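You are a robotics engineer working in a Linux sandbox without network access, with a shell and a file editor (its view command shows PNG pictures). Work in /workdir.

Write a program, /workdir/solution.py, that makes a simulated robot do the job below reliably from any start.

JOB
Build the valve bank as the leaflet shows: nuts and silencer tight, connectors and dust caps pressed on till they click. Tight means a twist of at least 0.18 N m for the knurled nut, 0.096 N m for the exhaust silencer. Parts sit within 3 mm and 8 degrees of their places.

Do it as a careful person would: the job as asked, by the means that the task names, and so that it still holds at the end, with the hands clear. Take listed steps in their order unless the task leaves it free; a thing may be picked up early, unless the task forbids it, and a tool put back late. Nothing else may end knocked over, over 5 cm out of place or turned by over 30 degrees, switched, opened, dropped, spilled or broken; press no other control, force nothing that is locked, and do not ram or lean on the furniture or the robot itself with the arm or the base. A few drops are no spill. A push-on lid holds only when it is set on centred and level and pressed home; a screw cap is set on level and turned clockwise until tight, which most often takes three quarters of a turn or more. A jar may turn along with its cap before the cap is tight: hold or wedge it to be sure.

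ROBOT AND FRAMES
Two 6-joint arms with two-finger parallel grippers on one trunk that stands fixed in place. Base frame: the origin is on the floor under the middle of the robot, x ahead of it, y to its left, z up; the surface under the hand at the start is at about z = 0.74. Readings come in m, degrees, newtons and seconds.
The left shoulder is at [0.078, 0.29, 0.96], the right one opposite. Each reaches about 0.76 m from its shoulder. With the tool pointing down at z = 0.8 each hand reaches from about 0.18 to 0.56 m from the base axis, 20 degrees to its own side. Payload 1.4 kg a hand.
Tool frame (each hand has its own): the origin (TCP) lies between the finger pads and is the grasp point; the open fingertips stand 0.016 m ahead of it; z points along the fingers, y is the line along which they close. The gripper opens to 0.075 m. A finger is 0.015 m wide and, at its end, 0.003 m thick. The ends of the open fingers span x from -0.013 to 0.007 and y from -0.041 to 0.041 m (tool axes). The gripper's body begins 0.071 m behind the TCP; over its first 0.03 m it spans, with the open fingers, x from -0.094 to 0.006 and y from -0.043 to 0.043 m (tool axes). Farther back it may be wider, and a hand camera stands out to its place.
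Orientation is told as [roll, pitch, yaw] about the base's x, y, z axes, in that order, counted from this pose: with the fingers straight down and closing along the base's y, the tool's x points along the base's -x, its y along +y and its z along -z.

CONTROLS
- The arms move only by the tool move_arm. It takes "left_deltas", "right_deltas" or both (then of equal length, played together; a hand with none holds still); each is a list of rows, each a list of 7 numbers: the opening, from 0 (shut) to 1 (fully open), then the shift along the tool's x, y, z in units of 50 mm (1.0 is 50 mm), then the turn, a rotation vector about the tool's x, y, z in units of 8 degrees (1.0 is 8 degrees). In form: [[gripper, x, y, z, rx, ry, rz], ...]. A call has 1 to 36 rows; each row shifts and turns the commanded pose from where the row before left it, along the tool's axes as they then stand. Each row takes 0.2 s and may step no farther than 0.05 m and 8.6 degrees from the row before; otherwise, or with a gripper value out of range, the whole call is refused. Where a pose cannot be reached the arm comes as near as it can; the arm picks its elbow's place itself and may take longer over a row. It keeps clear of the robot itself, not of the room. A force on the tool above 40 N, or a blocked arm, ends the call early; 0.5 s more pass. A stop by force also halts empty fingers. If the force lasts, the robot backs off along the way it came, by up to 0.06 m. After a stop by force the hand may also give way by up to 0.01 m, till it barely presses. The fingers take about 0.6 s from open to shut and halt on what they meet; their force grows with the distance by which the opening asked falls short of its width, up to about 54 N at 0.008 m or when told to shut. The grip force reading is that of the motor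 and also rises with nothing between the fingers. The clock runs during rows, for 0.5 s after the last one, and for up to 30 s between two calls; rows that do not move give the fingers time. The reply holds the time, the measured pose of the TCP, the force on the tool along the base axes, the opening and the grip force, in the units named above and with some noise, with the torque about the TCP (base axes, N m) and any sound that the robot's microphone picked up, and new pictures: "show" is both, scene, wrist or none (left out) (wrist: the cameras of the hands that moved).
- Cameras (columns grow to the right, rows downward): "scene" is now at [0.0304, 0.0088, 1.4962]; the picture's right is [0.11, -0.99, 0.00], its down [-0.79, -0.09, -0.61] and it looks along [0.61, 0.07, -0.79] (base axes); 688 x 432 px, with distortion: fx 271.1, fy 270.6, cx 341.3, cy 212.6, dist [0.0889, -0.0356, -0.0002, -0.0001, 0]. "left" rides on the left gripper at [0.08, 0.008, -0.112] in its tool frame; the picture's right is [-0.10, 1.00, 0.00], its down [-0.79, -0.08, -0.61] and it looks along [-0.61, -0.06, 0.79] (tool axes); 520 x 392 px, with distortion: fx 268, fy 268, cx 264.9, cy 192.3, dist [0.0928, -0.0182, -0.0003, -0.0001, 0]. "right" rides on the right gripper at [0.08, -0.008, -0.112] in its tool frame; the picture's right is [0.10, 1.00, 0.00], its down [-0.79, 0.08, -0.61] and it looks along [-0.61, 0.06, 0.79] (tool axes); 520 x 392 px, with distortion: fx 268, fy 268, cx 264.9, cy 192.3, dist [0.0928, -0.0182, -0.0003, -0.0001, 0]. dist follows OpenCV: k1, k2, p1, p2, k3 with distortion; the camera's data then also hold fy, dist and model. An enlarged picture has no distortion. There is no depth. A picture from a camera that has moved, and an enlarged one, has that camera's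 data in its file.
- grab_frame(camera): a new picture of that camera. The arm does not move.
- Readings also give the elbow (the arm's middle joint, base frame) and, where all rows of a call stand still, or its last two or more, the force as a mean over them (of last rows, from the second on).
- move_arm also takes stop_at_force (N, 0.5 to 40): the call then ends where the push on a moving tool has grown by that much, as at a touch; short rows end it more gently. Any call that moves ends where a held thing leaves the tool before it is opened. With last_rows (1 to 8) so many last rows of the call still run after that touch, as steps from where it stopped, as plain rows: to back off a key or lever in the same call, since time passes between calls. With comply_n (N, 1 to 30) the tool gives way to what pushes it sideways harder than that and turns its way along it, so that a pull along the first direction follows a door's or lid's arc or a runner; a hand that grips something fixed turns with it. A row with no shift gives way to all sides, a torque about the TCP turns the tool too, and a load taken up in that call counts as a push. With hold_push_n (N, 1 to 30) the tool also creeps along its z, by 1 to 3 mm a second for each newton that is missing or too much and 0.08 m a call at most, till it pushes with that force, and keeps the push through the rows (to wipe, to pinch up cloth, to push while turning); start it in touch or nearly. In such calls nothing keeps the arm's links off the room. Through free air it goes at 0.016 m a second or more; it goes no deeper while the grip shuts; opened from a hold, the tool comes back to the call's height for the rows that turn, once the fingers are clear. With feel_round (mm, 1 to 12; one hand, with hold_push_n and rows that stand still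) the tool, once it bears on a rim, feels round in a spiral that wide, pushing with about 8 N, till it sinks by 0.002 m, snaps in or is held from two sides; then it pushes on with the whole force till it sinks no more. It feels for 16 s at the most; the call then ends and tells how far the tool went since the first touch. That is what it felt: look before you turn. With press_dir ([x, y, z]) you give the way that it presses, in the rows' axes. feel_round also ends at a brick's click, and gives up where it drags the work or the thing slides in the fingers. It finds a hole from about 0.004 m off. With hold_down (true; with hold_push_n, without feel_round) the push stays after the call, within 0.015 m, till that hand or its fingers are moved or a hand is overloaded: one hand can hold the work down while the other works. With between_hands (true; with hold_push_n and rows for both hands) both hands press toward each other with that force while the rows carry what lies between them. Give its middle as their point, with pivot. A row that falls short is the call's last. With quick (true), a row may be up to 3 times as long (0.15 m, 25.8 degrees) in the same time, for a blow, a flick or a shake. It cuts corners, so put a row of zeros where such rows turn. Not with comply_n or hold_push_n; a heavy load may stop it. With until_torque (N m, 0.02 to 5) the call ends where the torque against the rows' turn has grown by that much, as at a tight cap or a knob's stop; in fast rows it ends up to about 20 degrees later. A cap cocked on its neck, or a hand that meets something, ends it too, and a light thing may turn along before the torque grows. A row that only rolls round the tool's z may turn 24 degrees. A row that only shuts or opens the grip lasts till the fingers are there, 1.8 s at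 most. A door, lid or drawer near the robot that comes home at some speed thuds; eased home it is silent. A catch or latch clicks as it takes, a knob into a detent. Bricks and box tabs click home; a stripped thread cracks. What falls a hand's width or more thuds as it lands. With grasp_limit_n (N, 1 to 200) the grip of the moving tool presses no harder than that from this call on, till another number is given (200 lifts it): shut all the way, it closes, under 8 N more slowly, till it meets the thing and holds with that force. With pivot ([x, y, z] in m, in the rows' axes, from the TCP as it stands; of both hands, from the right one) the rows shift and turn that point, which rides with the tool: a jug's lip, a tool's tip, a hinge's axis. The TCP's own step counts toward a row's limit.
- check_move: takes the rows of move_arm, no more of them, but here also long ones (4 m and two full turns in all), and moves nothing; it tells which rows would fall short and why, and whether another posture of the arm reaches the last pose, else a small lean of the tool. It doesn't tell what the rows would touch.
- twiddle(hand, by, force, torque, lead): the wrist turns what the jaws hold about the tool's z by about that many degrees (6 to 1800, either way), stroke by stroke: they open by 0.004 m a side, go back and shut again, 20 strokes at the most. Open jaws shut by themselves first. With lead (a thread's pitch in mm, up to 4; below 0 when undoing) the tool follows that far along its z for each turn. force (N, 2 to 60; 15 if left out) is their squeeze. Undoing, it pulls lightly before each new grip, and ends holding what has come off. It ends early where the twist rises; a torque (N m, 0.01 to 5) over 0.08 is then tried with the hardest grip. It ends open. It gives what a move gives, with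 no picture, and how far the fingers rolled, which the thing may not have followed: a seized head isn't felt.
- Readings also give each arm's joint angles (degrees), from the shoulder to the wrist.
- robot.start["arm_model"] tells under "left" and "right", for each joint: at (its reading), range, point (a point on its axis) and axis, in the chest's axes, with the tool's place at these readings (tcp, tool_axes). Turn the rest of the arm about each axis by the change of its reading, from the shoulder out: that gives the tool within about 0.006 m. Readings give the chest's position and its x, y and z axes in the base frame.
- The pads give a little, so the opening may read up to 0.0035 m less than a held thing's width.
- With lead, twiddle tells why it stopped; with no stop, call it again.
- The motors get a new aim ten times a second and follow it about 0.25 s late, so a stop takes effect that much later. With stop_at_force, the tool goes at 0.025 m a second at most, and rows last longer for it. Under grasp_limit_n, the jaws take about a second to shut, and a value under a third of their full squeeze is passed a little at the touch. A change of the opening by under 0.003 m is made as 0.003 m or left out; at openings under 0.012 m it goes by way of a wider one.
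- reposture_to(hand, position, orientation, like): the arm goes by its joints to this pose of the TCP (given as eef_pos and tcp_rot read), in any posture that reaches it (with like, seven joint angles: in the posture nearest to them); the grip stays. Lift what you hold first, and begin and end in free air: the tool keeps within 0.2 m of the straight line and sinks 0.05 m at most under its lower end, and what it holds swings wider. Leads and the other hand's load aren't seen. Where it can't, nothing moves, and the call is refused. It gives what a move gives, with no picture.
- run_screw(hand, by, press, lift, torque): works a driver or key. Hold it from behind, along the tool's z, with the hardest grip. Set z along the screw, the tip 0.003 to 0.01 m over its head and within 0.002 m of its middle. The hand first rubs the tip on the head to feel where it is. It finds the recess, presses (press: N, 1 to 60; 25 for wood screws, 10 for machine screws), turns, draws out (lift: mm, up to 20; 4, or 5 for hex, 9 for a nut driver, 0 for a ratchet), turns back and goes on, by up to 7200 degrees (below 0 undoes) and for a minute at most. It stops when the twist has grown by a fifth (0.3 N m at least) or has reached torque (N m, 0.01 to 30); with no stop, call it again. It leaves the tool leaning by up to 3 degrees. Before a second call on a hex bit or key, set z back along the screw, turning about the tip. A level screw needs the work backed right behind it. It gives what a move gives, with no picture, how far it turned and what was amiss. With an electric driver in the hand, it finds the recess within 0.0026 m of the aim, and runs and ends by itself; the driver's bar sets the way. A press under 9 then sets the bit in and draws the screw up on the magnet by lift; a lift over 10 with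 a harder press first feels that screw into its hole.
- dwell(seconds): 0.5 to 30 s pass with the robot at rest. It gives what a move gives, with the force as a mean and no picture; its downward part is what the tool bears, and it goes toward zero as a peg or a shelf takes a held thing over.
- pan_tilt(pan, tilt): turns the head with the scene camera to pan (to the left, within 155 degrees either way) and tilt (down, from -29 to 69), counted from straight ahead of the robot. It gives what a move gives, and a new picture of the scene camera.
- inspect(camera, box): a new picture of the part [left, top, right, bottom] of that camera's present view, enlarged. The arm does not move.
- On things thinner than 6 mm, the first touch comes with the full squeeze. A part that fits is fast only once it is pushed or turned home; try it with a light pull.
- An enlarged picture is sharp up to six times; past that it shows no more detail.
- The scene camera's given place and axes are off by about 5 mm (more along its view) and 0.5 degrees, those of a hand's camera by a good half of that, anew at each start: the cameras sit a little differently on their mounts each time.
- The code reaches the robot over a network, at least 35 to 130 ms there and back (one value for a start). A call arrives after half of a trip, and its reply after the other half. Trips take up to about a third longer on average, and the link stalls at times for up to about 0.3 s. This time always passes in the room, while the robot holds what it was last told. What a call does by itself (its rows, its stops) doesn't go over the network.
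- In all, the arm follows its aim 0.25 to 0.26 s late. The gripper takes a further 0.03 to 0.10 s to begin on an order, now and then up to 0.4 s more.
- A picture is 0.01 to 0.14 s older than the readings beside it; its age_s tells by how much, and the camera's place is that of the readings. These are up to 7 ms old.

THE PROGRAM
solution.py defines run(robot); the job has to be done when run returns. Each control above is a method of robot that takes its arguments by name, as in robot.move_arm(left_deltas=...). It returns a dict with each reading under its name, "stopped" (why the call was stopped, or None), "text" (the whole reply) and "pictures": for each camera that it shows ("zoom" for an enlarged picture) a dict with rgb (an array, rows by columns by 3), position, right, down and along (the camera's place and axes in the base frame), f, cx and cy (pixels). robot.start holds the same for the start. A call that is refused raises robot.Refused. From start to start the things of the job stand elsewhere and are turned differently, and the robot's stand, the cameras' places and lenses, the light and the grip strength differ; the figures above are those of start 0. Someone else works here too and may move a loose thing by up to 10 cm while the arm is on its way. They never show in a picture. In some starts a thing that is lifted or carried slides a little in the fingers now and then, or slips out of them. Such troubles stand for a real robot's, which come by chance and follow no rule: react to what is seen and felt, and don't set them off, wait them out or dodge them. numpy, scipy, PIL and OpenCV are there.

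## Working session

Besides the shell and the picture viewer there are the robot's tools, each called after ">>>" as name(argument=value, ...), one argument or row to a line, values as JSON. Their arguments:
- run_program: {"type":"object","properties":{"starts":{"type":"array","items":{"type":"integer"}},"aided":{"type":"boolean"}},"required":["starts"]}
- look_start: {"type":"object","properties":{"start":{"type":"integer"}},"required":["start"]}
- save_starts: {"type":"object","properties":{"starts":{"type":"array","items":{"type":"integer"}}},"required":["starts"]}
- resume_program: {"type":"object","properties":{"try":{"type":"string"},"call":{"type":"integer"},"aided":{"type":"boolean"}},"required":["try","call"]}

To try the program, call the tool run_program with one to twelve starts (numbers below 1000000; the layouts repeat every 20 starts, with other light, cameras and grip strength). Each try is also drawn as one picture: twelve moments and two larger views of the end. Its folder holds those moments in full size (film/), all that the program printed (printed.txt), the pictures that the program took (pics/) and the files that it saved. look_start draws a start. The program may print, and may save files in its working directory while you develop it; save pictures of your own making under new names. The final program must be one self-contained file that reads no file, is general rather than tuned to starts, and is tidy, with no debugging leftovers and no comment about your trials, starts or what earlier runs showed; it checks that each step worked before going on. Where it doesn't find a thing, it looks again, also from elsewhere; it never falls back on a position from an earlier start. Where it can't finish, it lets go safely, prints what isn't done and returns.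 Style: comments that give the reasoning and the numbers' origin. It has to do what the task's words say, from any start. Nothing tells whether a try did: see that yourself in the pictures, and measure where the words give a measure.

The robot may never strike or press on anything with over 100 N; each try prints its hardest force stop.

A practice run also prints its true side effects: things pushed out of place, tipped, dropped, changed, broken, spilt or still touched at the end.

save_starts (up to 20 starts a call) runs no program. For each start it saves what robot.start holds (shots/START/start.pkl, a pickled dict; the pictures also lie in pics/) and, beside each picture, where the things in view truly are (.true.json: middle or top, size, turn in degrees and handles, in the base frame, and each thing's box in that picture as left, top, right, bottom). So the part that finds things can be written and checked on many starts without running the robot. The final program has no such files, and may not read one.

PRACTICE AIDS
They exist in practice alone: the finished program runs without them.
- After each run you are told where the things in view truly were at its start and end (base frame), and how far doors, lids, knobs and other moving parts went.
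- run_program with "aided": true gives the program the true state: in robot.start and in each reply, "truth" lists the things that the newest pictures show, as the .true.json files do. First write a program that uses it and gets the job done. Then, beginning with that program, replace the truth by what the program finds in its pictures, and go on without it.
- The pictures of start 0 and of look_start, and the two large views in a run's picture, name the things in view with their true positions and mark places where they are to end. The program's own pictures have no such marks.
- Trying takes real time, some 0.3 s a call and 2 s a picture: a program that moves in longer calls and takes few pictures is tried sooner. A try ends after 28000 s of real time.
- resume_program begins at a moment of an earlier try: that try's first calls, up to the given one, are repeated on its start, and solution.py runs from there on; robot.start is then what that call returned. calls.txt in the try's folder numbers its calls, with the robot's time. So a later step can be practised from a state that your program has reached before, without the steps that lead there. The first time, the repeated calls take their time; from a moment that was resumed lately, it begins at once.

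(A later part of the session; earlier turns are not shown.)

>>> run_program(
  starts=[165,166,167,168,169,170,171,172,173,174,175,176],
)

```text
start 165: the program ran to its end; ended at 2007 s after 1482 calls; force stops 0; side effects: none; picture: runs/035_start165/film.png
truly, at the start (base frame, m): steel spacer middle [0.346, 0.306, 0.752], turned -59.0 degrees; seal ring middle [0.397, 0.336, 0.752], turned -59.0 degrees; solenoid coil middle [0.476, 0.384, 0.77], turned -59.0 degrees; steel spacer middle [0.383, 0.244, 0.752], turned -59.0 degrees; seal ring middle [0.435, 0.275, 0.752], turned -59.0 degrees; solenoid coil middle [0.513, 0.322, 0.77], turned -59.0 degrees; steel spacer middle [0.42, 0.182, 0.752], turned -59.0 degrees; seal ring middle [0.472, 0.213, 0.752], turned -59.0 degrees; solenoid coil middle [0.551, 0.261, 0.77], turned -59.0 degrees; knurled nut middle [0.488, -0.311, 0.754], turned -74.0 degrees; valve connector middle [0.552, -0.293, 0.763], turned -74.0 degrees; dust cap middle [0.43, -0.328, 0.755], turned -74.0 degrees; knurled nut middle [0.508, -0.381, 0.754], turned -74.0 degrees; valve connector middle [0.572, -0.362, 0.763], turned -74.0 degrees; dust cap middle [0.451, -0.398, 0.755], turned -74.0 degrees; knurled nut middle [0.529, -0.45, 0.754], turned -74.0 degrees
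truly, at the end (base frame, m): solenoid coil middle [0.512, 0.062, 0.809], turned -90.0 degrees; steel spacer middle [0.495, -0.01, 0.782], turned -110.0 degrees; seal ring middle [0.495, -0.01, 0.833], turned -61.0 degrees; solenoid coil middle [0.512, -0.009, 0.809], turned -89.0 degrees; steel spacer middle [0.495, -0.082, 0.782], turned -38.0 degrees; seal ring middle [0.495, -0.082, 0.833], turned -60.0 degrees; solenoid coil middle [0.512, -0.082, 0.809], turned -89.0 degrees; knurled nut middle [0.495, 0.062, 0.843], turned -38.0 degrees; valve connector middle [0.538, 0.062, 0.832], turned -90.0 degrees; dust cap middle [0.458, 0.062, 0.79], turned -73.0 degrees; knurled nut middle [0.495, -0.01, 0.843], turned -25.0 degrees; valve connector middle [0.538, -0.009, 0.832], turned -89.0 degrees; dust cap middle [0.458, -0.01, 0.79], turned -63.0 degrees; knurled nut middle [0.495, -0.082, 0.843], turned -12.0 degrees; valve connector middle [0.538, -0.082, 0.832], turned -89.0 degrees; dust cap middle [0.458, -0.082, 0.79], turned -54.0 degrees
Tightened (N m): silencer 0.40, left nut 0.43, middle nut 0.37, right nut 0.39
The valve bank is built.

start 166: the program ran to its end; ended at 2169 s after 1470 calls; force stops 0; side effects: none; picture: runs/035_start166/film.png
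truly, at the start (base frame, m): steel spacer middle [0.36, 0.408, 0.752], turned -104.0 degrees; seal ring middle [0.418, 0.393, 0.752], turned -104.0 degrees; solenoid coil middle [0.508, 0.372, 0.77], turned -104.0 degrees; steel spacer middle [0.343, 0.338, 0.752], turned -104.0 degrees; seal ring middle [0.401, 0.323, 0.752], turned -104.0 degrees; solenoid coil middle [0.491, 0.302, 0.77], turned -104.0 degrees; steel spacer middle [0.326, 0.268, 0.752], turned -104.0 degrees; seal ring middle [0.384, 0.254, 0.752], turned -104.0 degrees; solenoid coil middle [0.474, 0.232, 0.77], turned -104.0 degrees; knurled nut middle [0.518, -0.29, 0.754], turned -103.0 degrees; valve connector middle [0.582, -0.305, 0.763], turned -103.0 degrees; dust cap middle [0.459, -0.277, 0.755], turned -103.0 degrees; knurled nut middle [0.502, -0.36, 0.754], turned -103.0 degrees; valve connector middle [0.566, -0.375, 0.763], turned -103.0 degrees; dust cap middle [0.443, -0.347, 0.755], turned -103.0 degrees; knurled nut middle [0.486, -0.431, 0.754], turned -103.0 degrees
truly, at the end (base frame, m): steel spacer middle [0.495, -0.082, 0.782], turned 177.0 degrees; seal ring middle [0.495, -0.082, 0.833], turned -124.0 degrees; solenoid coil middle [0.512, 0.062, 0.809], turned -90.0 degrees; steel spacer middle [0.495, -0.01, 0.782], turned -173.0 degrees; seal ring middle [0.495, -0.01, 0.833], turned -121.0 degrees; solenoid coil middle [0.512, -0.01, 0.809], turned -89.0 degrees; steel spacer middle [0.495, 0.062, 0.782], turned -155.0 degrees; seal ring middle [0.495, 0.062, 0.833], turned -98.0 degrees; solenoid coil middle [0.512, -0.081, 0.809], turned -89.0 degrees; knurled nut middle [0.495, -0.082, 0.843], turned -63.0 degrees; valve connector middle [0.538, -0.081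, 0.832], turned -89.0 degrees; dust cap middle [0.458, -0.082, 0.79], turned -103.0 degrees; knurled nut middle [0.495, -0.01, 0.843], turned -55.0 degrees; valve connector middle [0.539, -0.009, 0.832], turned -89.0 degrees; dust cap middle [0.458, -0.01, 0.79], turned -93.0 degrees; knurled nut middle [0.495, 0.062, 0.843], turned -46.0 degrees
Tightened (N m): silencer 0.51, left nut 0.36, middle nut 0.35, right nut 0.36
The valve bank is built.

start 167: the program ran to its end; ended at 2122 s after 1560 calls; force stops 0; side effects: none; picture: runs/035_start167/film.png
truly, at the start (base frame, m): steel spacer middle [0.401, 0.324, 0.752], turned -77.0 degrees; seal ring middle [0.46, 0.337, 0.752], turned -77.0 degrees; solenoid coil middle [0.549, 0.358, 0.77], turned -77.0 degrees; steel spacer middle [0.417, 0.254, 0.752], turned -77.0 degrees; seal ring middle [0.476, 0.267, 0.752], turned -77.0 degrees; solenoid coil middle [0.565, 0.288, 0.77], turned -77.0 degrees; steel spacer middle [0.434, 0.183, 0.752], turned -77.0 degrees; seal ring middle [0.492, 0.197, 0.752], turned -77.0 degrees; solenoid coil middle [0.582, 0.218, 0.77], turned -77.0 degrees; knurled nut middle [0.476, -0.308, 0.754], turned -66.0 degrees; valve connector middle [0.537, -0.281, 0.763], turned -66.0 degrees; dust cap middle [0.421, -0.332, 0.755], turned -66.0 degrees; knurled nut middle [0.505, -0.374, 0.754], turned -66.0 degrees; valve connector middle [0.566, -0.347, 0.763], turned -66.0 degrees; dust cap middle [0.45, -0.398, 0.755], turned -66.0 degrees; knurled nut middle [0.534, -0.44, 0.754], turned -66.0 degrees
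truly, at the end (base frame, m): steel spacer middle [0.495, 0.062, 0.782], turned -126.0 degrees; seal ring middle [0.495, 0.062, 0.833], turned -90.0 degrees; solenoid coil middle [0.512, 0.063, 0.809], turned -89.0 degrees; steel spacer middle [0.495, -0.011, 0.782], turned -124.0 degrees; seal ring middle [0.495, -0.01, 0.833], turned -78.0 degrees; solenoid coil middle [0.512, -0.009, 0.809], turned -89.0 degrees; steel spacer middle [0.495, -0.082, 0.782], turned -70.0 degrees; seal ring middle [0.495, -0.082, 0.833], turned -70.0 degrees; solenoid coil middle [0.512, -0.081, 0.809], turned -90.0 degrees; knurled nut middle [0.495, 0.062, 0.843], turned -27.0 degrees; valve connector middle [0.538, 0.063, 0.832], turned -90.0 degrees; dust cap middle [0.458, 0.062, 0.79], turned -58.0 degrees; knurled nut middle [0.495, -0.01, 0.843], turned -16.0 degrees; valve connector middle [0.538, -0.009, 0.832], turned -89.0 degrees; dust cap middle [0.458, -0.01, 0.79], turned -57.0 degrees; knurled nut middle [0.495, -0.082, 0.843], turned -7.0 degrees
Tightened (N m): silencer 0.38, left nut 0.36, middle nut 0.37, right nut 0.42
The valve bank is built.

start 168: the program ran to its end; ended at 2126 s after 1473 calls; force stops 0; side effects: none; picture: runs/035_start168/film.png
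truly, at the start (base frame, m): steel spacer middle [0.32, 0.319, 0.752], turned -71.0 degrees; seal ring middle [0.377, 0.338, 0.752], turned -71.0 degrees; solenoid coil middle [0.464, 0.367, 0.77], turned -71.0 degrees; steel spacer middle [0.343, 0.251, 0.752], turned -71.0 degrees; seal ring middle [0.4, 0.27, 0.752], turned -71.0 degrees; solenoid coil middle [0.487, 0.299, 0.77], turned -71.0 degrees; steel spacer middle [0.366, 0.183, 0.752], turned -71.0 degrees; seal ring middle [0.423, 0.202, 0.752], turned -71.0 degrees; solenoid coil middle [0.51, 0.231, 0.77], turned -71.0 degrees; knurled nut middle [0.454, -0.286, 0.754], turned -115.0 degrees; valve connector middle [0.514, -0.315, 0.763], turned -115.0 degrees; dust cap middle [0.399, -0.26, 0.755], turned -115.0 degrees; knurled nut middle [0.423, -0.351, 0.754], turned -115.0 degrees; valve connector middle [0.483, -0.38, 0.763], turned -115.0 degrees; dust cap middle [0.369, -0.325, 0.755], turned -115.0 degrees; knurled nut middle [0.392, -0.416, 0.754], turned -115.0 degrees
truly, at the end (base frame, m): steel spacer middle [0.495, -0.082, 0.782], turned -173.0 degrees; seal ring middle [0.495, 0.062, 0.833], turned -84.0 degrees; solenoid coil middle [0.512, 0.062, 0.809], turned -90.0 degrees; steel spacer middle [0.495, 0.062, 0.782], turned -124.0 degrees; seal ring middle [0.495, -0.01, 0.833], turned -74.0 degrees; solenoid coil middle [0.512, -0.009, 0.809], turned -89.0 degrees; steel spacer middle [0.495, -0.01, 0.782], turned -112.0 degrees; seal ring middle [0.495, -0.082, 0.833], turned -57.0 degrees; solenoid coil middle [0.511, -0.082, 0.809], turned -89.0 degrees; knurled nut middle [0.495, -0.082, 0.843], turned -75.0 degrees; valve connector middle [0.538, -0.081, 0.832],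 turned -89.0 degrees; dust cap middle [0.458, -0.01, 0.79], turned -121.0 degrees; knurled nut middle [0.495, -0.01, 0.843], turned -66.0 degrees; valve connector middle [0.538, -0.009, 0.832], turned -89.0 degrees; dust cap middle [0.458, -0.082, 0.79], turned -93.0 degrees; knurled nut middle [0.495, 0.062, 0.843], turned -59.0 degrees
silencer: stopped in row 5 (right hand): the held thing left the tool; the commanded pose is now the measured one
middle dust cap: the dust cap is not where it was
Tightened (N m): silencer 0.47, left nut 0.47, middle nut 0.37, right nut 0.40
The valve bank is built.

start 169: the program ran to its end; ended at 1943 s after 1415 calls; force stops 0; side effects: none; picture: runs/035_start169/film.png
truly, at the start (base frame, m): steel spacer middle [0.323, 0.287, 0.752], turned -60.0 degrees; seal ring middle [0.374, 0.317, 0.752], turned -60.0 degrees; solenoid coil middle [0.454, 0.363, 0.77], turned -60.0 degrees; steel spacer middle [0.359, 0.225, 0.752], turned -60.0 degrees; seal ring middle [0.411, 0.255, 0.752], turned -60.0 degrees; solenoid coil middle [0.49, 0.301, 0.77], turned -60.0 degrees; steel spacer middle [0.395, 0.162, 0.752], turned -60.0 degrees; seal ring middle [0.447, 0.192, 0.752], turned -60.0 degrees; solenoid coil middle [0.526, 0.239, 0.77], turned -60.0 degrees; knurled nut middle [0.466, -0.251, 0.754], turned -105.0 degrees; valve connector middle [0.53, -0.268, 0.763], turned -105.0 degrees; dust cap middle [0.408, -0.235, 0.755], turned -105.0 degrees; knurled nut middle [0.447, -0.32, 0.754], turned -105.0 degrees; valve connector middle [0.511, -0.338, 0.763], turned -105.0 degrees; dust cap middle [0.389, -0.305, 0.755], turned -105.0 degrees; knurled nut middle [0.428, -0.39, 0.754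], turned -105.0 degrees
truly, at the end (base frame, m): steel spacer middle [0.495, 0.062, 0.782], turned -128.0 degrees; solenoid coil middle [0.512, 0.063, 0.809], turned -89.0 degrees; steel spacer middle [0.495, -0.01, 0.782], turned -109.0 degrees; seal ring middle [0.495, -0.01, 0.833], turned -52.0 degrees; solenoid coil middle [0.512, -0.01, 0.809], turned -88.0 degrees; steel spacer middle [0.495, -0.082, 0.782], turned -100.0 degrees; seal ring middle [0.495, -0.082, 0.833], turned -51.0 degrees; solenoid coil middle [0.512, -0.082, 0.809], turned -89.0 degrees; knurled nut middle [0.495, -0.082, 0.843], turned -69.0 degrees; valve connector middle [0.538, -0.081, 0.832], turned -89.0 degrees; dust cap middle [0.458, -0.082, 0.79], turned -115.0 degrees; knurled nut middle [0.495, -0.01, 0.843], turned -66.0 degrees; valve connector middle [0.538, -0.009, 0.832], turned -88.0 degrees; dust cap middle [0.458, -0.01, 0.79], turned -105.0 degrees; knurled nut middle [0.495, 0.062, 0.843], turned -54.0 degrees; valve connector middle [0.538, 0.063, 0.832], turned -89.0 degrees
right nut: stopped in row 4 (right hand): the held thing left the tool; the commanded pose is now the measured one
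Tightened (N m): silencer 0.27, left nut 0.37, middle nut 0.41, right nut 0.49
The valve bank is built.

start 170: the program ran to its end; ended at 2102 s after 1534 calls; force stops 0; side effects: none; picture: runs/035_start170/film.png
truly, at the start (base frame, m): steel spacer middle [0.414, 0.329, 0.752], turned -64.0 degrees; seal ring middle [0.468, 0.356, 0.752], turned -64.0 degrees; solenoid coil middle [0.55, 0.396, 0.77], turned -64.0 degrees; steel spacer middle [0.445, 0.265, 0.752], turned -64.0 degrees; seal ring middle [0.499, 0.291, 0.752], turned -64.0 degrees; solenoid coil middle [0.582, 0.331, 0.77], turned -64.0 degrees; steel spacer middle [0.477, 0.2, 0.752], turned -64.0 degrees; seal ring middle [0.531, 0.226, 0.752], turned -64.0 degrees; solenoid coil middle [0.613, 0.267, 0.77], turned -64.0 degrees; knurled nut middle [0.535, -0.288, 0.754], turned -83.0 degrees; valve connector middle [0.601, -0.28, 0.763], turned -83.0 degrees; dust cap middle [0.475, -0.295, 0.755], turned -83.0 degrees; knurled nut middle [0.543, -0.359, 0.754], turned -83.0 degrees; valve connector middle [0.609, -0.351, 0.763], turned -83.0 degrees; dust cap middle [0.484, -0.366, 0.755], turned -83.0 degrees; knurled nut middle [0.552, -0.431, 0.754], turned -83.0 degrees
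truly, at the end (base frame, m): steel spacer middle [0.495, 0.062, 0.782], turned -131.0 degrees; solenoid coil middle [0.512, 0.062, 0.809], turned -90.0 degrees; steel spacer middle [0.495, -0.01, 0.782], turned -116.0 degrees; seal ring middle [0.495, -0.01, 0.833], turned -69.0 degrees; solenoid coil middle [0.512, -0.01, 0.809], turned -89.0 degrees; steel spacer middle [0.495, -0.082, 0.782], turned -114.0 degrees; seal ring middle [0.495, -0.082, 0.833], turned -66.0 degrees; solenoid coil middle [0.511, -0.081, 0.809], turned -89.0 degrees; knurled nut middle [0.495, 0.062, 0.843], turned -48.0 degrees; valve connector middle [0.538, 0.062, 0.832], turned -90.0 degrees; dust cap middle [0.458, 0.062, 0.79], turned -83.0 degrees; knurled nut middle [0.495, -0.01, 0.843], turned -37.0 degrees; valve connector middle [0.538, -0.009, 0.832], turned -89.0 degrees; dust cap middle [0.458, -0.01, 0.79], turned -73.0 degrees; knurled nut middle [0.495, -0.082, 0.843], turned -26.0 degrees; valve connector middle [0.538, -0.081, 0.832], turned -89.0 degrees
Tightened (N m): silencer 0.44, left nut 0.36, middle nut 0.45, right nut 0.43
The valve bank is built.

start 171: the program ran to its end; ended at 2143 s after 1454 calls; force stops 0; side effects: none; picture: runs/035_start171/film.png
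truly, at the start (base frame, m): steel spacer middle [0.417, 0.33, 0.752], turned -81.0 degrees; seal ring middle [0.477, 0.34, 0.752], turned -81.0 degrees; solenoid coil middle [0.567, 0.355, 0.77], turned -81.0 degrees; steel spacer middle [0.429, 0.259, 0.752], turned -81.0 degrees; seal ring middle [0.488, 0.269, 0.752], turned -81.0 degrees; steel spacer middle [0.441, 0.188, 0.752], turned -81.0 degrees; seal ring middle [0.5, 0.198, 0.752], turned -81.0 degrees; solenoid coil middle [0.591, 0.213, 0.77], turned -81.0 degrees; knurled nut middle [0.492, -0.299, 0.754], turned -87.0 degrees; valve connector middle [0.558, -0.295, 0.763], turned -87.0 degrees; dust cap middle [0.432, -0.303, 0.755], turned -87.0 degrees; knurled nut middle [0.496, -0.371, 0.754], turned -87.0 degrees; valve connector middle [0.562, -0.367, 0.763], turned -87.0 degrees; dust cap middle [0.436, -0.375, 0.755], turned -87.0 degrees; knurled nut middle [0.5, -0.443, 0.754], turned -87.0 degrees; valve connector middle [0.567, -0.439, 0.763], turned -87.0 degrees
truly, at the end (base frame, m): steel spacer middle [0.495, 0.062, 0.782], turned -140.0 degrees; seal ring middle [0.495, 0.062, 0.833], turned -98.0 degrees; solenoid coil middle [0.512, 0.062, 0.809], turned -88.0 degrees; steel spacer middle [0.495, -0.01, 0.782], turned -127.0 degrees; seal ring middle [0.495, -0.01, 0.833], turned -82.0 degrees; solenoid coil middle [0.512, -0.009, 0.809], turned -89.0 degrees; steel spacer middle [0.495, -0.082, 0.782], turned -74.0 degrees; seal ring middle [0.495, -0.082, 0.833], turned -67.0 degrees; solenoid coil middle [0.512, -0.082, 0.809], turned -89.0 degrees; knurled nut middle [0.495, 0.062, 0.843], turned -50.0 degrees; valve connector middle [0.538, 0.063, 0.832], turned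 -88.0 degrees; dust cap middle [0.458, 0.062, 0.79], turned -85.0 degrees; knurled nut middle [0.495, -0.01, 0.843], turned -37.0 degrees; valve connector middle [0.538, -0.009, 0.832], turned -89.0 degrees; dust cap middle [0.458, -0.01, 0.79], turned -77.0 degrees; knurled nut middle [0.495, -0.082, 0.843], turned -28.0 degrees
Tightened (N m): silencer 0.43, left nut 0.39, middle nut 0.42, right nut 0.36
The valve bank is built.

start 172: the program ran to its end; ended at 2099 s after 1450 calls; force stops 0; side effects: none; picture: runs/035_start172/film.png
truly, at the start (base frame, m): steel spacer middle [0.436, 0.374, 0.752], turned -93.0 degrees; seal ring middle [0.496, 0.371, 0.752], turned -93.0 degrees; solenoid coil middle [0.588, 0.365, 0.77], turned -93.0 degrees; steel spacer middle [0.432, 0.302, 0.752], turned -93.0 degrees; seal ring middle [0.492, 0.299, 0.752], turned -93.0 degrees; solenoid coil middle [0.584, 0.293, 0.77], turned -93.0 degrees; steel spacer middle [0.428, 0.23, 0.752], turned -93.0 degrees; seal ring middle [0.488, 0.227, 0.752], turned -93.0 degrees; solenoid coil middle [0.58, 0.222, 0.77], turned -93.0 degrees; knurled nut middle [0.466, -0.345, 0.754], turned -57.0 degrees; valve connector middle [0.521, -0.309, 0.763], turned -57.0 degrees; dust cap middle [0.415, -0.378, 0.755], turned -57.0 degrees; knurled nut middle [0.505, -0.406, 0.754], turned -57.0 degrees; valve connector middle [0.56, -0.37, 0.763], turned -57.0 degrees; dust cap middle [0.454, -0.438, 0.755], turned -57.0 degrees; knurled nut middle [0.544, -0.466, 0.754], turned -57.0 degrees
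truly, at the end (base frame, m): steel spacer middle [0.495, -0.082, 0.782], turned -113.0 degrees; seal ring middle [0.495, -0.082, 0.833], turned -106.0 degrees; solenoid coil middle [0.512, 0.062, 0.809], turned -90.0 degrees; steel spacer middle [0.495, 0.062, 0.782], turned -152.0 degrees; seal ring middle [0.495, -0.01, 0.833], turned -96.0 degrees; solenoid coil middle [0.512, -0.01, 0.809], turned -89.0 degrees; steel spacer middle [0.495, -0.01, 0.782], turned -150.0 degrees; seal ring middle [0.495, 0.062, 0.833], turned -84.0 degrees; solenoid coil middle [0.512, -0.081, 0.809], turned -89.0 degrees; knurled nut middle [0.495, 0.062, 0.843], turned -10.0 degrees; valve connector middle [0.538, 0.062, 0.832], turned -90.0 degrees; dust cap middle [0.458, 0.062, 0.79], turned -47.0 degrees; knurled nut middle [0.495, -0.01, 0.843], turned -8.0 degrees; valve connector middle [0.538, -0.009, 0.832], turned -89.0 degrees; dust cap middle [0.458, -0.01, 0.79], turned -36.0 degrees; knurled nut middle [0.495, -0.082, 0.843], turned 2.0 degrees
Tightened (N m): silencer 0.42, left nut 0.42, middle nut 0.37, right nut 0.37
The valve bank is built.

start 173: the program ran to its end; ended at 2005 s after 1481 calls; force stops 0; side effects: none; picture: runs/035_start173/film.png
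truly, at the start (base frame, m): steel spacer middle [0.37, 0.368, 0.752], turned -94.0 degrees; seal ring middle [0.43, 0.363, 0.752], turned -94.0 degrees; solenoid coil middle [0.522, 0.357, 0.77], turned -94.0 degrees; steel spacer middle [0.365, 0.296, 0.752], turned -94.0 degrees; seal ring middle [0.425, 0.292, 0.752], turned -94.0 degrees; solenoid coil middle [0.516, 0.285, 0.77], turned -94.0 degrees; steel spacer middle [0.359, 0.224, 0.752], turned -94.0 degrees; seal ring middle [0.419, 0.22, 0.752], turned -94.0 degrees; solenoid coil middle [0.511, 0.213, 0.77], turned -94.0 degrees; knurled nut middle [0.53, -0.279, 0.754], turned -111.0 degrees; valve connector middle [0.592, -0.303, 0.763], turned -111.0 degrees; dust cap middle [0.474, -0.258, 0.755], turned -111.0 degrees; knurled nut middle [0.504, -0.347, 0.754], turned -111.0 degrees; valve connector middle [0.566, -0.37, 0.763], turned -111.0 degrees; dust cap middle [0.448, -0.325, 0.755], turned -111.0 degrees; knurled nut middle [0.479, -0.414, 0.754], turned -111.0 degrees
truly, at the end (base frame, m): steel spacer middle [0.495, -0.01, 0.782], turned -173.0 degrees; seal ring middle [0.495, 0.062, 0.833], turned -107.0 degrees; solenoid coil middle [0.512, 0.063, 0.809], turned -89.0 degrees; steel spacer middle [0.495, 0.062, 0.782], turned -153.0 degrees; seal ring middle [0.495, -0.01, 0.833], turned -106.0 degrees; solenoid coil middle [0.512, -0.009, 0.809], turned -89.0 degrees; steel spacer middle [0.495, -0.082, 0.782], turned -144.0 degrees; seal ring middle [0.495, -0.082, 0.833], turned -85.0 degrees; solenoid coil middle [0.512, -0.081, 0.809], turned -88.0 degrees; knurled nut middle [0.495, -0.082, 0.843], turned -69.0 degrees; valve connector middle [0.538, -0.081, 0.832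], turned -88.0 degrees; dust cap middle [0.458, -0.082, 0.79], turned -120.0 degrees; knurled nut middle [0.495, -0.01, 0.843], turned -63.0 degrees; valve connector middle [0.538, -0.009, 0.832], turned -89.0 degrees; dust cap middle [0.458, -0.01, 0.79], turned -112.0 degrees; knurled nut middle [0.495, 0.062, 0.843], turned -56.0 degrees
middle coil: stopped in row 4 (left hand): the held thing left the tool; the commanded pose is now the measured one
Tightened (N m): silencer 0.53, left nut 0.50, middle nut 0.41, right nut 0.41
The valve bank is built.

start 174: the program ran to its end; ended at 2045 s after 1416 calls; force stops 0; side effects: none; picture: runs/035_start174/film.png
truly, at the start (base frame, m): steel spacer middle [0.384, 0.351, 0.752], turned -96.0 degrees; seal ring middle [0.444, 0.345, 0.752], turned -96.0 degrees; solenoid coil middle [0.535, 0.335, 0.77], turned -96.0 degrees; steel spacer middle [0.376, 0.28, 0.752], turned -96.0 degrees; seal ring middle [0.436, 0.273, 0.752], turned -96.0 degrees; solenoid coil middle [0.527, 0.263, 0.77], turned -96.0 degrees; steel spacer middle [0.368, 0.208, 0.752], turned -96.0 degrees; seal ring middle [0.428, 0.202, 0.752], turned -96.0 degrees; solenoid coil middle [0.52, 0.191, 0.77], turned -96.0 degrees; knurled nut middle [0.432, -0.286, 0.754], turned -79.0 degrees; dust cap middle [0.373, -0.298, 0.755], turned -79.0 degrees; knurled nut middle [0.447, -0.357, 0.754], turned -79.0 degrees; valve connector middle [0.512, -0.343, 0.763], turned -79.0 degrees; dust cap middle [0.388, -0.368, 0.755], turned -79.0 degrees; knurled nut middle [0.461, -0.427, 0.754], turned -79.0 degrees; valve connector middle [0.526, -0.414, 0.763], turned -79.0 degrees
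truly, at the end (base frame, m): steel spacer middle [0.495, -0.01, 0.782], turned -173.0 degrees; seal ring middle [0.495, -0.082, 0.833], turned -114.0 degrees; solenoid coil middle [0.512, 0.062, 0.809], turned -90.0 degrees; steel spacer middle [0.495, -0.082, 0.782], turned -157.0 degrees; seal ring middle [0.495, -0.01, 0.833], turned -98.0 degrees; solenoid coil middle [0.512, -0.009, 0.809], turned -89.0 degrees; steel spacer middle [0.495, 0.062, 0.782], turned -127.0 degrees; seal ring middle [0.495, 0.062, 0.833], turned -76.0 degrees; solenoid coil middle [0.511, -0.081, 0.809], turned -89.0 degrees; knurled nut middle [0.495, 0.062, 0.843], turned -41.0 degrees; valve connector middle [0.538, 0.062, 0.832], turned -89.0 degrees; dust cap middle [0.458, 0.062, 0.79], turned -78.0 degrees; knurled nut middle [0.495, -0.01, 0.843], turned -29.0 degrees; valve connector middle [0.538, -0.009, 0.832], turned -89.0 degrees; dust cap middle [0.458, -0.01, 0.79], turned -67.0 degrees; knurled nut middle [0.495, -0.082, 0.843], turned -18.0 degrees
Tightened (N m): silencer 0.48, left nut 0.36, middle nut 0.43, right nut 0.36
The valve bank is built.

start 175: the program ran to its end; ended at 1995 s after 1472 calls; force stops 0; side effects: none; picture: runs/035_start175/film.png
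truly, at the start (base frame, m): steel spacer middle [0.348, 0.382, 0.752], turned -83.0 degrees; seal ring middle [0.408, 0.389, 0.752], turned -83.0 degrees; solenoid coil middle [0.499, 0.401, 0.77], turned -83.0 degrees; steel spacer middle [0.357, 0.31, 0.752], turned -83.0 degrees; seal ring middle [0.417, 0.318, 0.752], turned -83.0 degrees; solenoid coil middle [0.508, 0.33, 0.77], turned -83.0 degrees; steel spacer middle [0.366, 0.239, 0.752], turned -83.0 degrees; seal ring middle [0.426, 0.247, 0.752], turned -83.0 degrees; solenoid coil middle [0.517, 0.258, 0.77], turned -83.0 degrees; knurled nut middle [0.398, -0.268, 0.754], turned -90.0 degrees; valve connector middle [0.464, -0.267, 0.763], turned -90.0 degrees; dust cap middle [0.338, -0.268, 0.755], turned -90.0 degrees; knurled nut middle [0.398, -0.34, 0.754], turned -90.0 degrees; valve connector middle [0.464, -0.339, 0.763], turned -90.0 degrees; dust cap middle [0.338, -0.34, 0.755], turned -90.0 degrees; knurled nut middle [0.398, -0.412, 0.754], turned -90.0 degrees
truly, at the end (base frame, m): steel spacer middle [0.495, -0.082, 0.782], turned -143.0 degrees; solenoid coil middle [0.512, 0.063, 0.809], turned -89.0 degrees; steel spacer middle [0.495, 0.062, 0.782], turned -142.0 degrees; seal ring middle [0.495, -0.01, 0.833], turned 141.0 degrees; solenoid coil middle [0.512, -0.009, 0.809], turned -90.0 degrees; steel spacer middle [0.495, -0.01, 0.782], turned -127.0 degrees; seal ring middle [0.495, -0.082, 0.833], turned -80.0 degrees; solenoid coil middle [0.512, -0.081, 0.809], turned -90.0 degrees; knurled nut middle [0.495, -0.082, 0.843], turned -65.0 degrees; valve connector middle [0.538, 0.063, 0.832], turned -89.0 degrees; dust cap middle [0.458, -0.082, 0.79], turned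 -101.0 degrees; knurled nut middle [0.495, -0.01, 0.843], turned -42.0 degrees; valve connector middle [0.538, -0.009, 0.832], turned -90.0 degrees; dust cap middle [0.458, -0.01, 0.79], turned -79.0 degrees; knurled nut middle [0.495, 0.062, 0.843], turned -35.0 degrees; valve connector middle [0.538, -0.081, 0.832], turned -89.0 degrees
middle spacer: the spacer can't be set on as it lies in the fingers
Tightened (N m): silencer 0.51, left nut 0.49, middle nut 0.49, right nut 0.56
The valve bank is built.

start 176: the program ran to its end; ended at 2093 s after 1457 calls; force stops 0; side effects: none; picture: runs/035_start176/film.png
truly, at the start (base frame, m): steel spacer middle [0.383, 0.386, 0.752], turned -102.0 degrees; seal ring middle [0.442, 0.373, 0.752], turned -102.0 degrees; solenoid coil middle [0.532, 0.354, 0.77], turned -102.0 degrees; steel spacer middle [0.368, 0.315, 0.752], turned -102.0 degrees; seal ring middle [0.427, 0.303, 0.752], turned -102.0 degrees; solenoid coil middle [0.517, 0.284, 0.77], turned -102.0 degrees; steel spacer middle [0.354, 0.245, 0.752], turned -102.0 degrees; seal ring middle [0.412, 0.232, 0.752], turned -102.0 degrees; solenoid coil middle [0.502, 0.214, 0.77], turned -102.0 degrees; knurled nut middle [0.475, -0.261, 0.754], turned -85.0 degrees; valve connector middle [0.541, -0.255, 0.763], turned -85.0 degrees; dust cap middle [0.415, -0.267, 0.755], turned -85.0 degrees; knurled nut middle [0.481, -0.333, 0.754], turned -85.0 degrees; valve connector middle [0.548, -0.327, 0.763], turned -85.0 degrees; dust cap middle [0.422, -0.338, 0.755], turned -85.0 degrees; knurled nut middle [0.488, -0.405, 0.754], turned -85.0 degrees
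truly, at the end (base frame, m): steel spacer middle [0.495, -0.01, 0.782], turned -173.0 degrees; seal ring middle [0.495, -0.082, 0.833], turned -124.0 degrees; solenoid coil middle [0.512, 0.062, 0.809], turned -90.0 degrees; steel spacer middle [0.495, -0.082, 0.782], turned 176.0 degrees; seal ring middle [0.495, -0.01, 0.833], turned -104.0 degrees; solenoid coil middle [0.512, -0.01, 0.809], turned -90.0 degrees; steel spacer middle [0.495, 0.061, 0.782], turned -152.0 degrees; solenoid coil middle [0.512, -0.081, 0.809], turned -88.0 degrees; knurled nut middle [0.495, 0.062, 0.843], turned -58.0 degrees; valve connector middle [0.538, 0.062, 0.832], turned -89.0 degrees; dust cap middle [0.458, 0.062, 0.79], turned -95.0 degrees; knurled nut middle [0.495, -0.01, 0.843], turned -44.0 degrees; valve connector middle [0.538, -0.009, 0.832], turned -89.0 degrees; dust cap middle [0.458, -0.01, 0.79], turned -74.0 degrees; knurled nut middle [0.495, -0.082, 0.843], turned -34.0 degrees; valve connector middle [0.538, -0.081, 0.832], turned -88.0 degrees
middle spacer: the spacer is not where it was
Tightened (N m): silencer 0.39, left nut 0.37, middle nut 0.44, right nut 0.35
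The valve bank is built.
```

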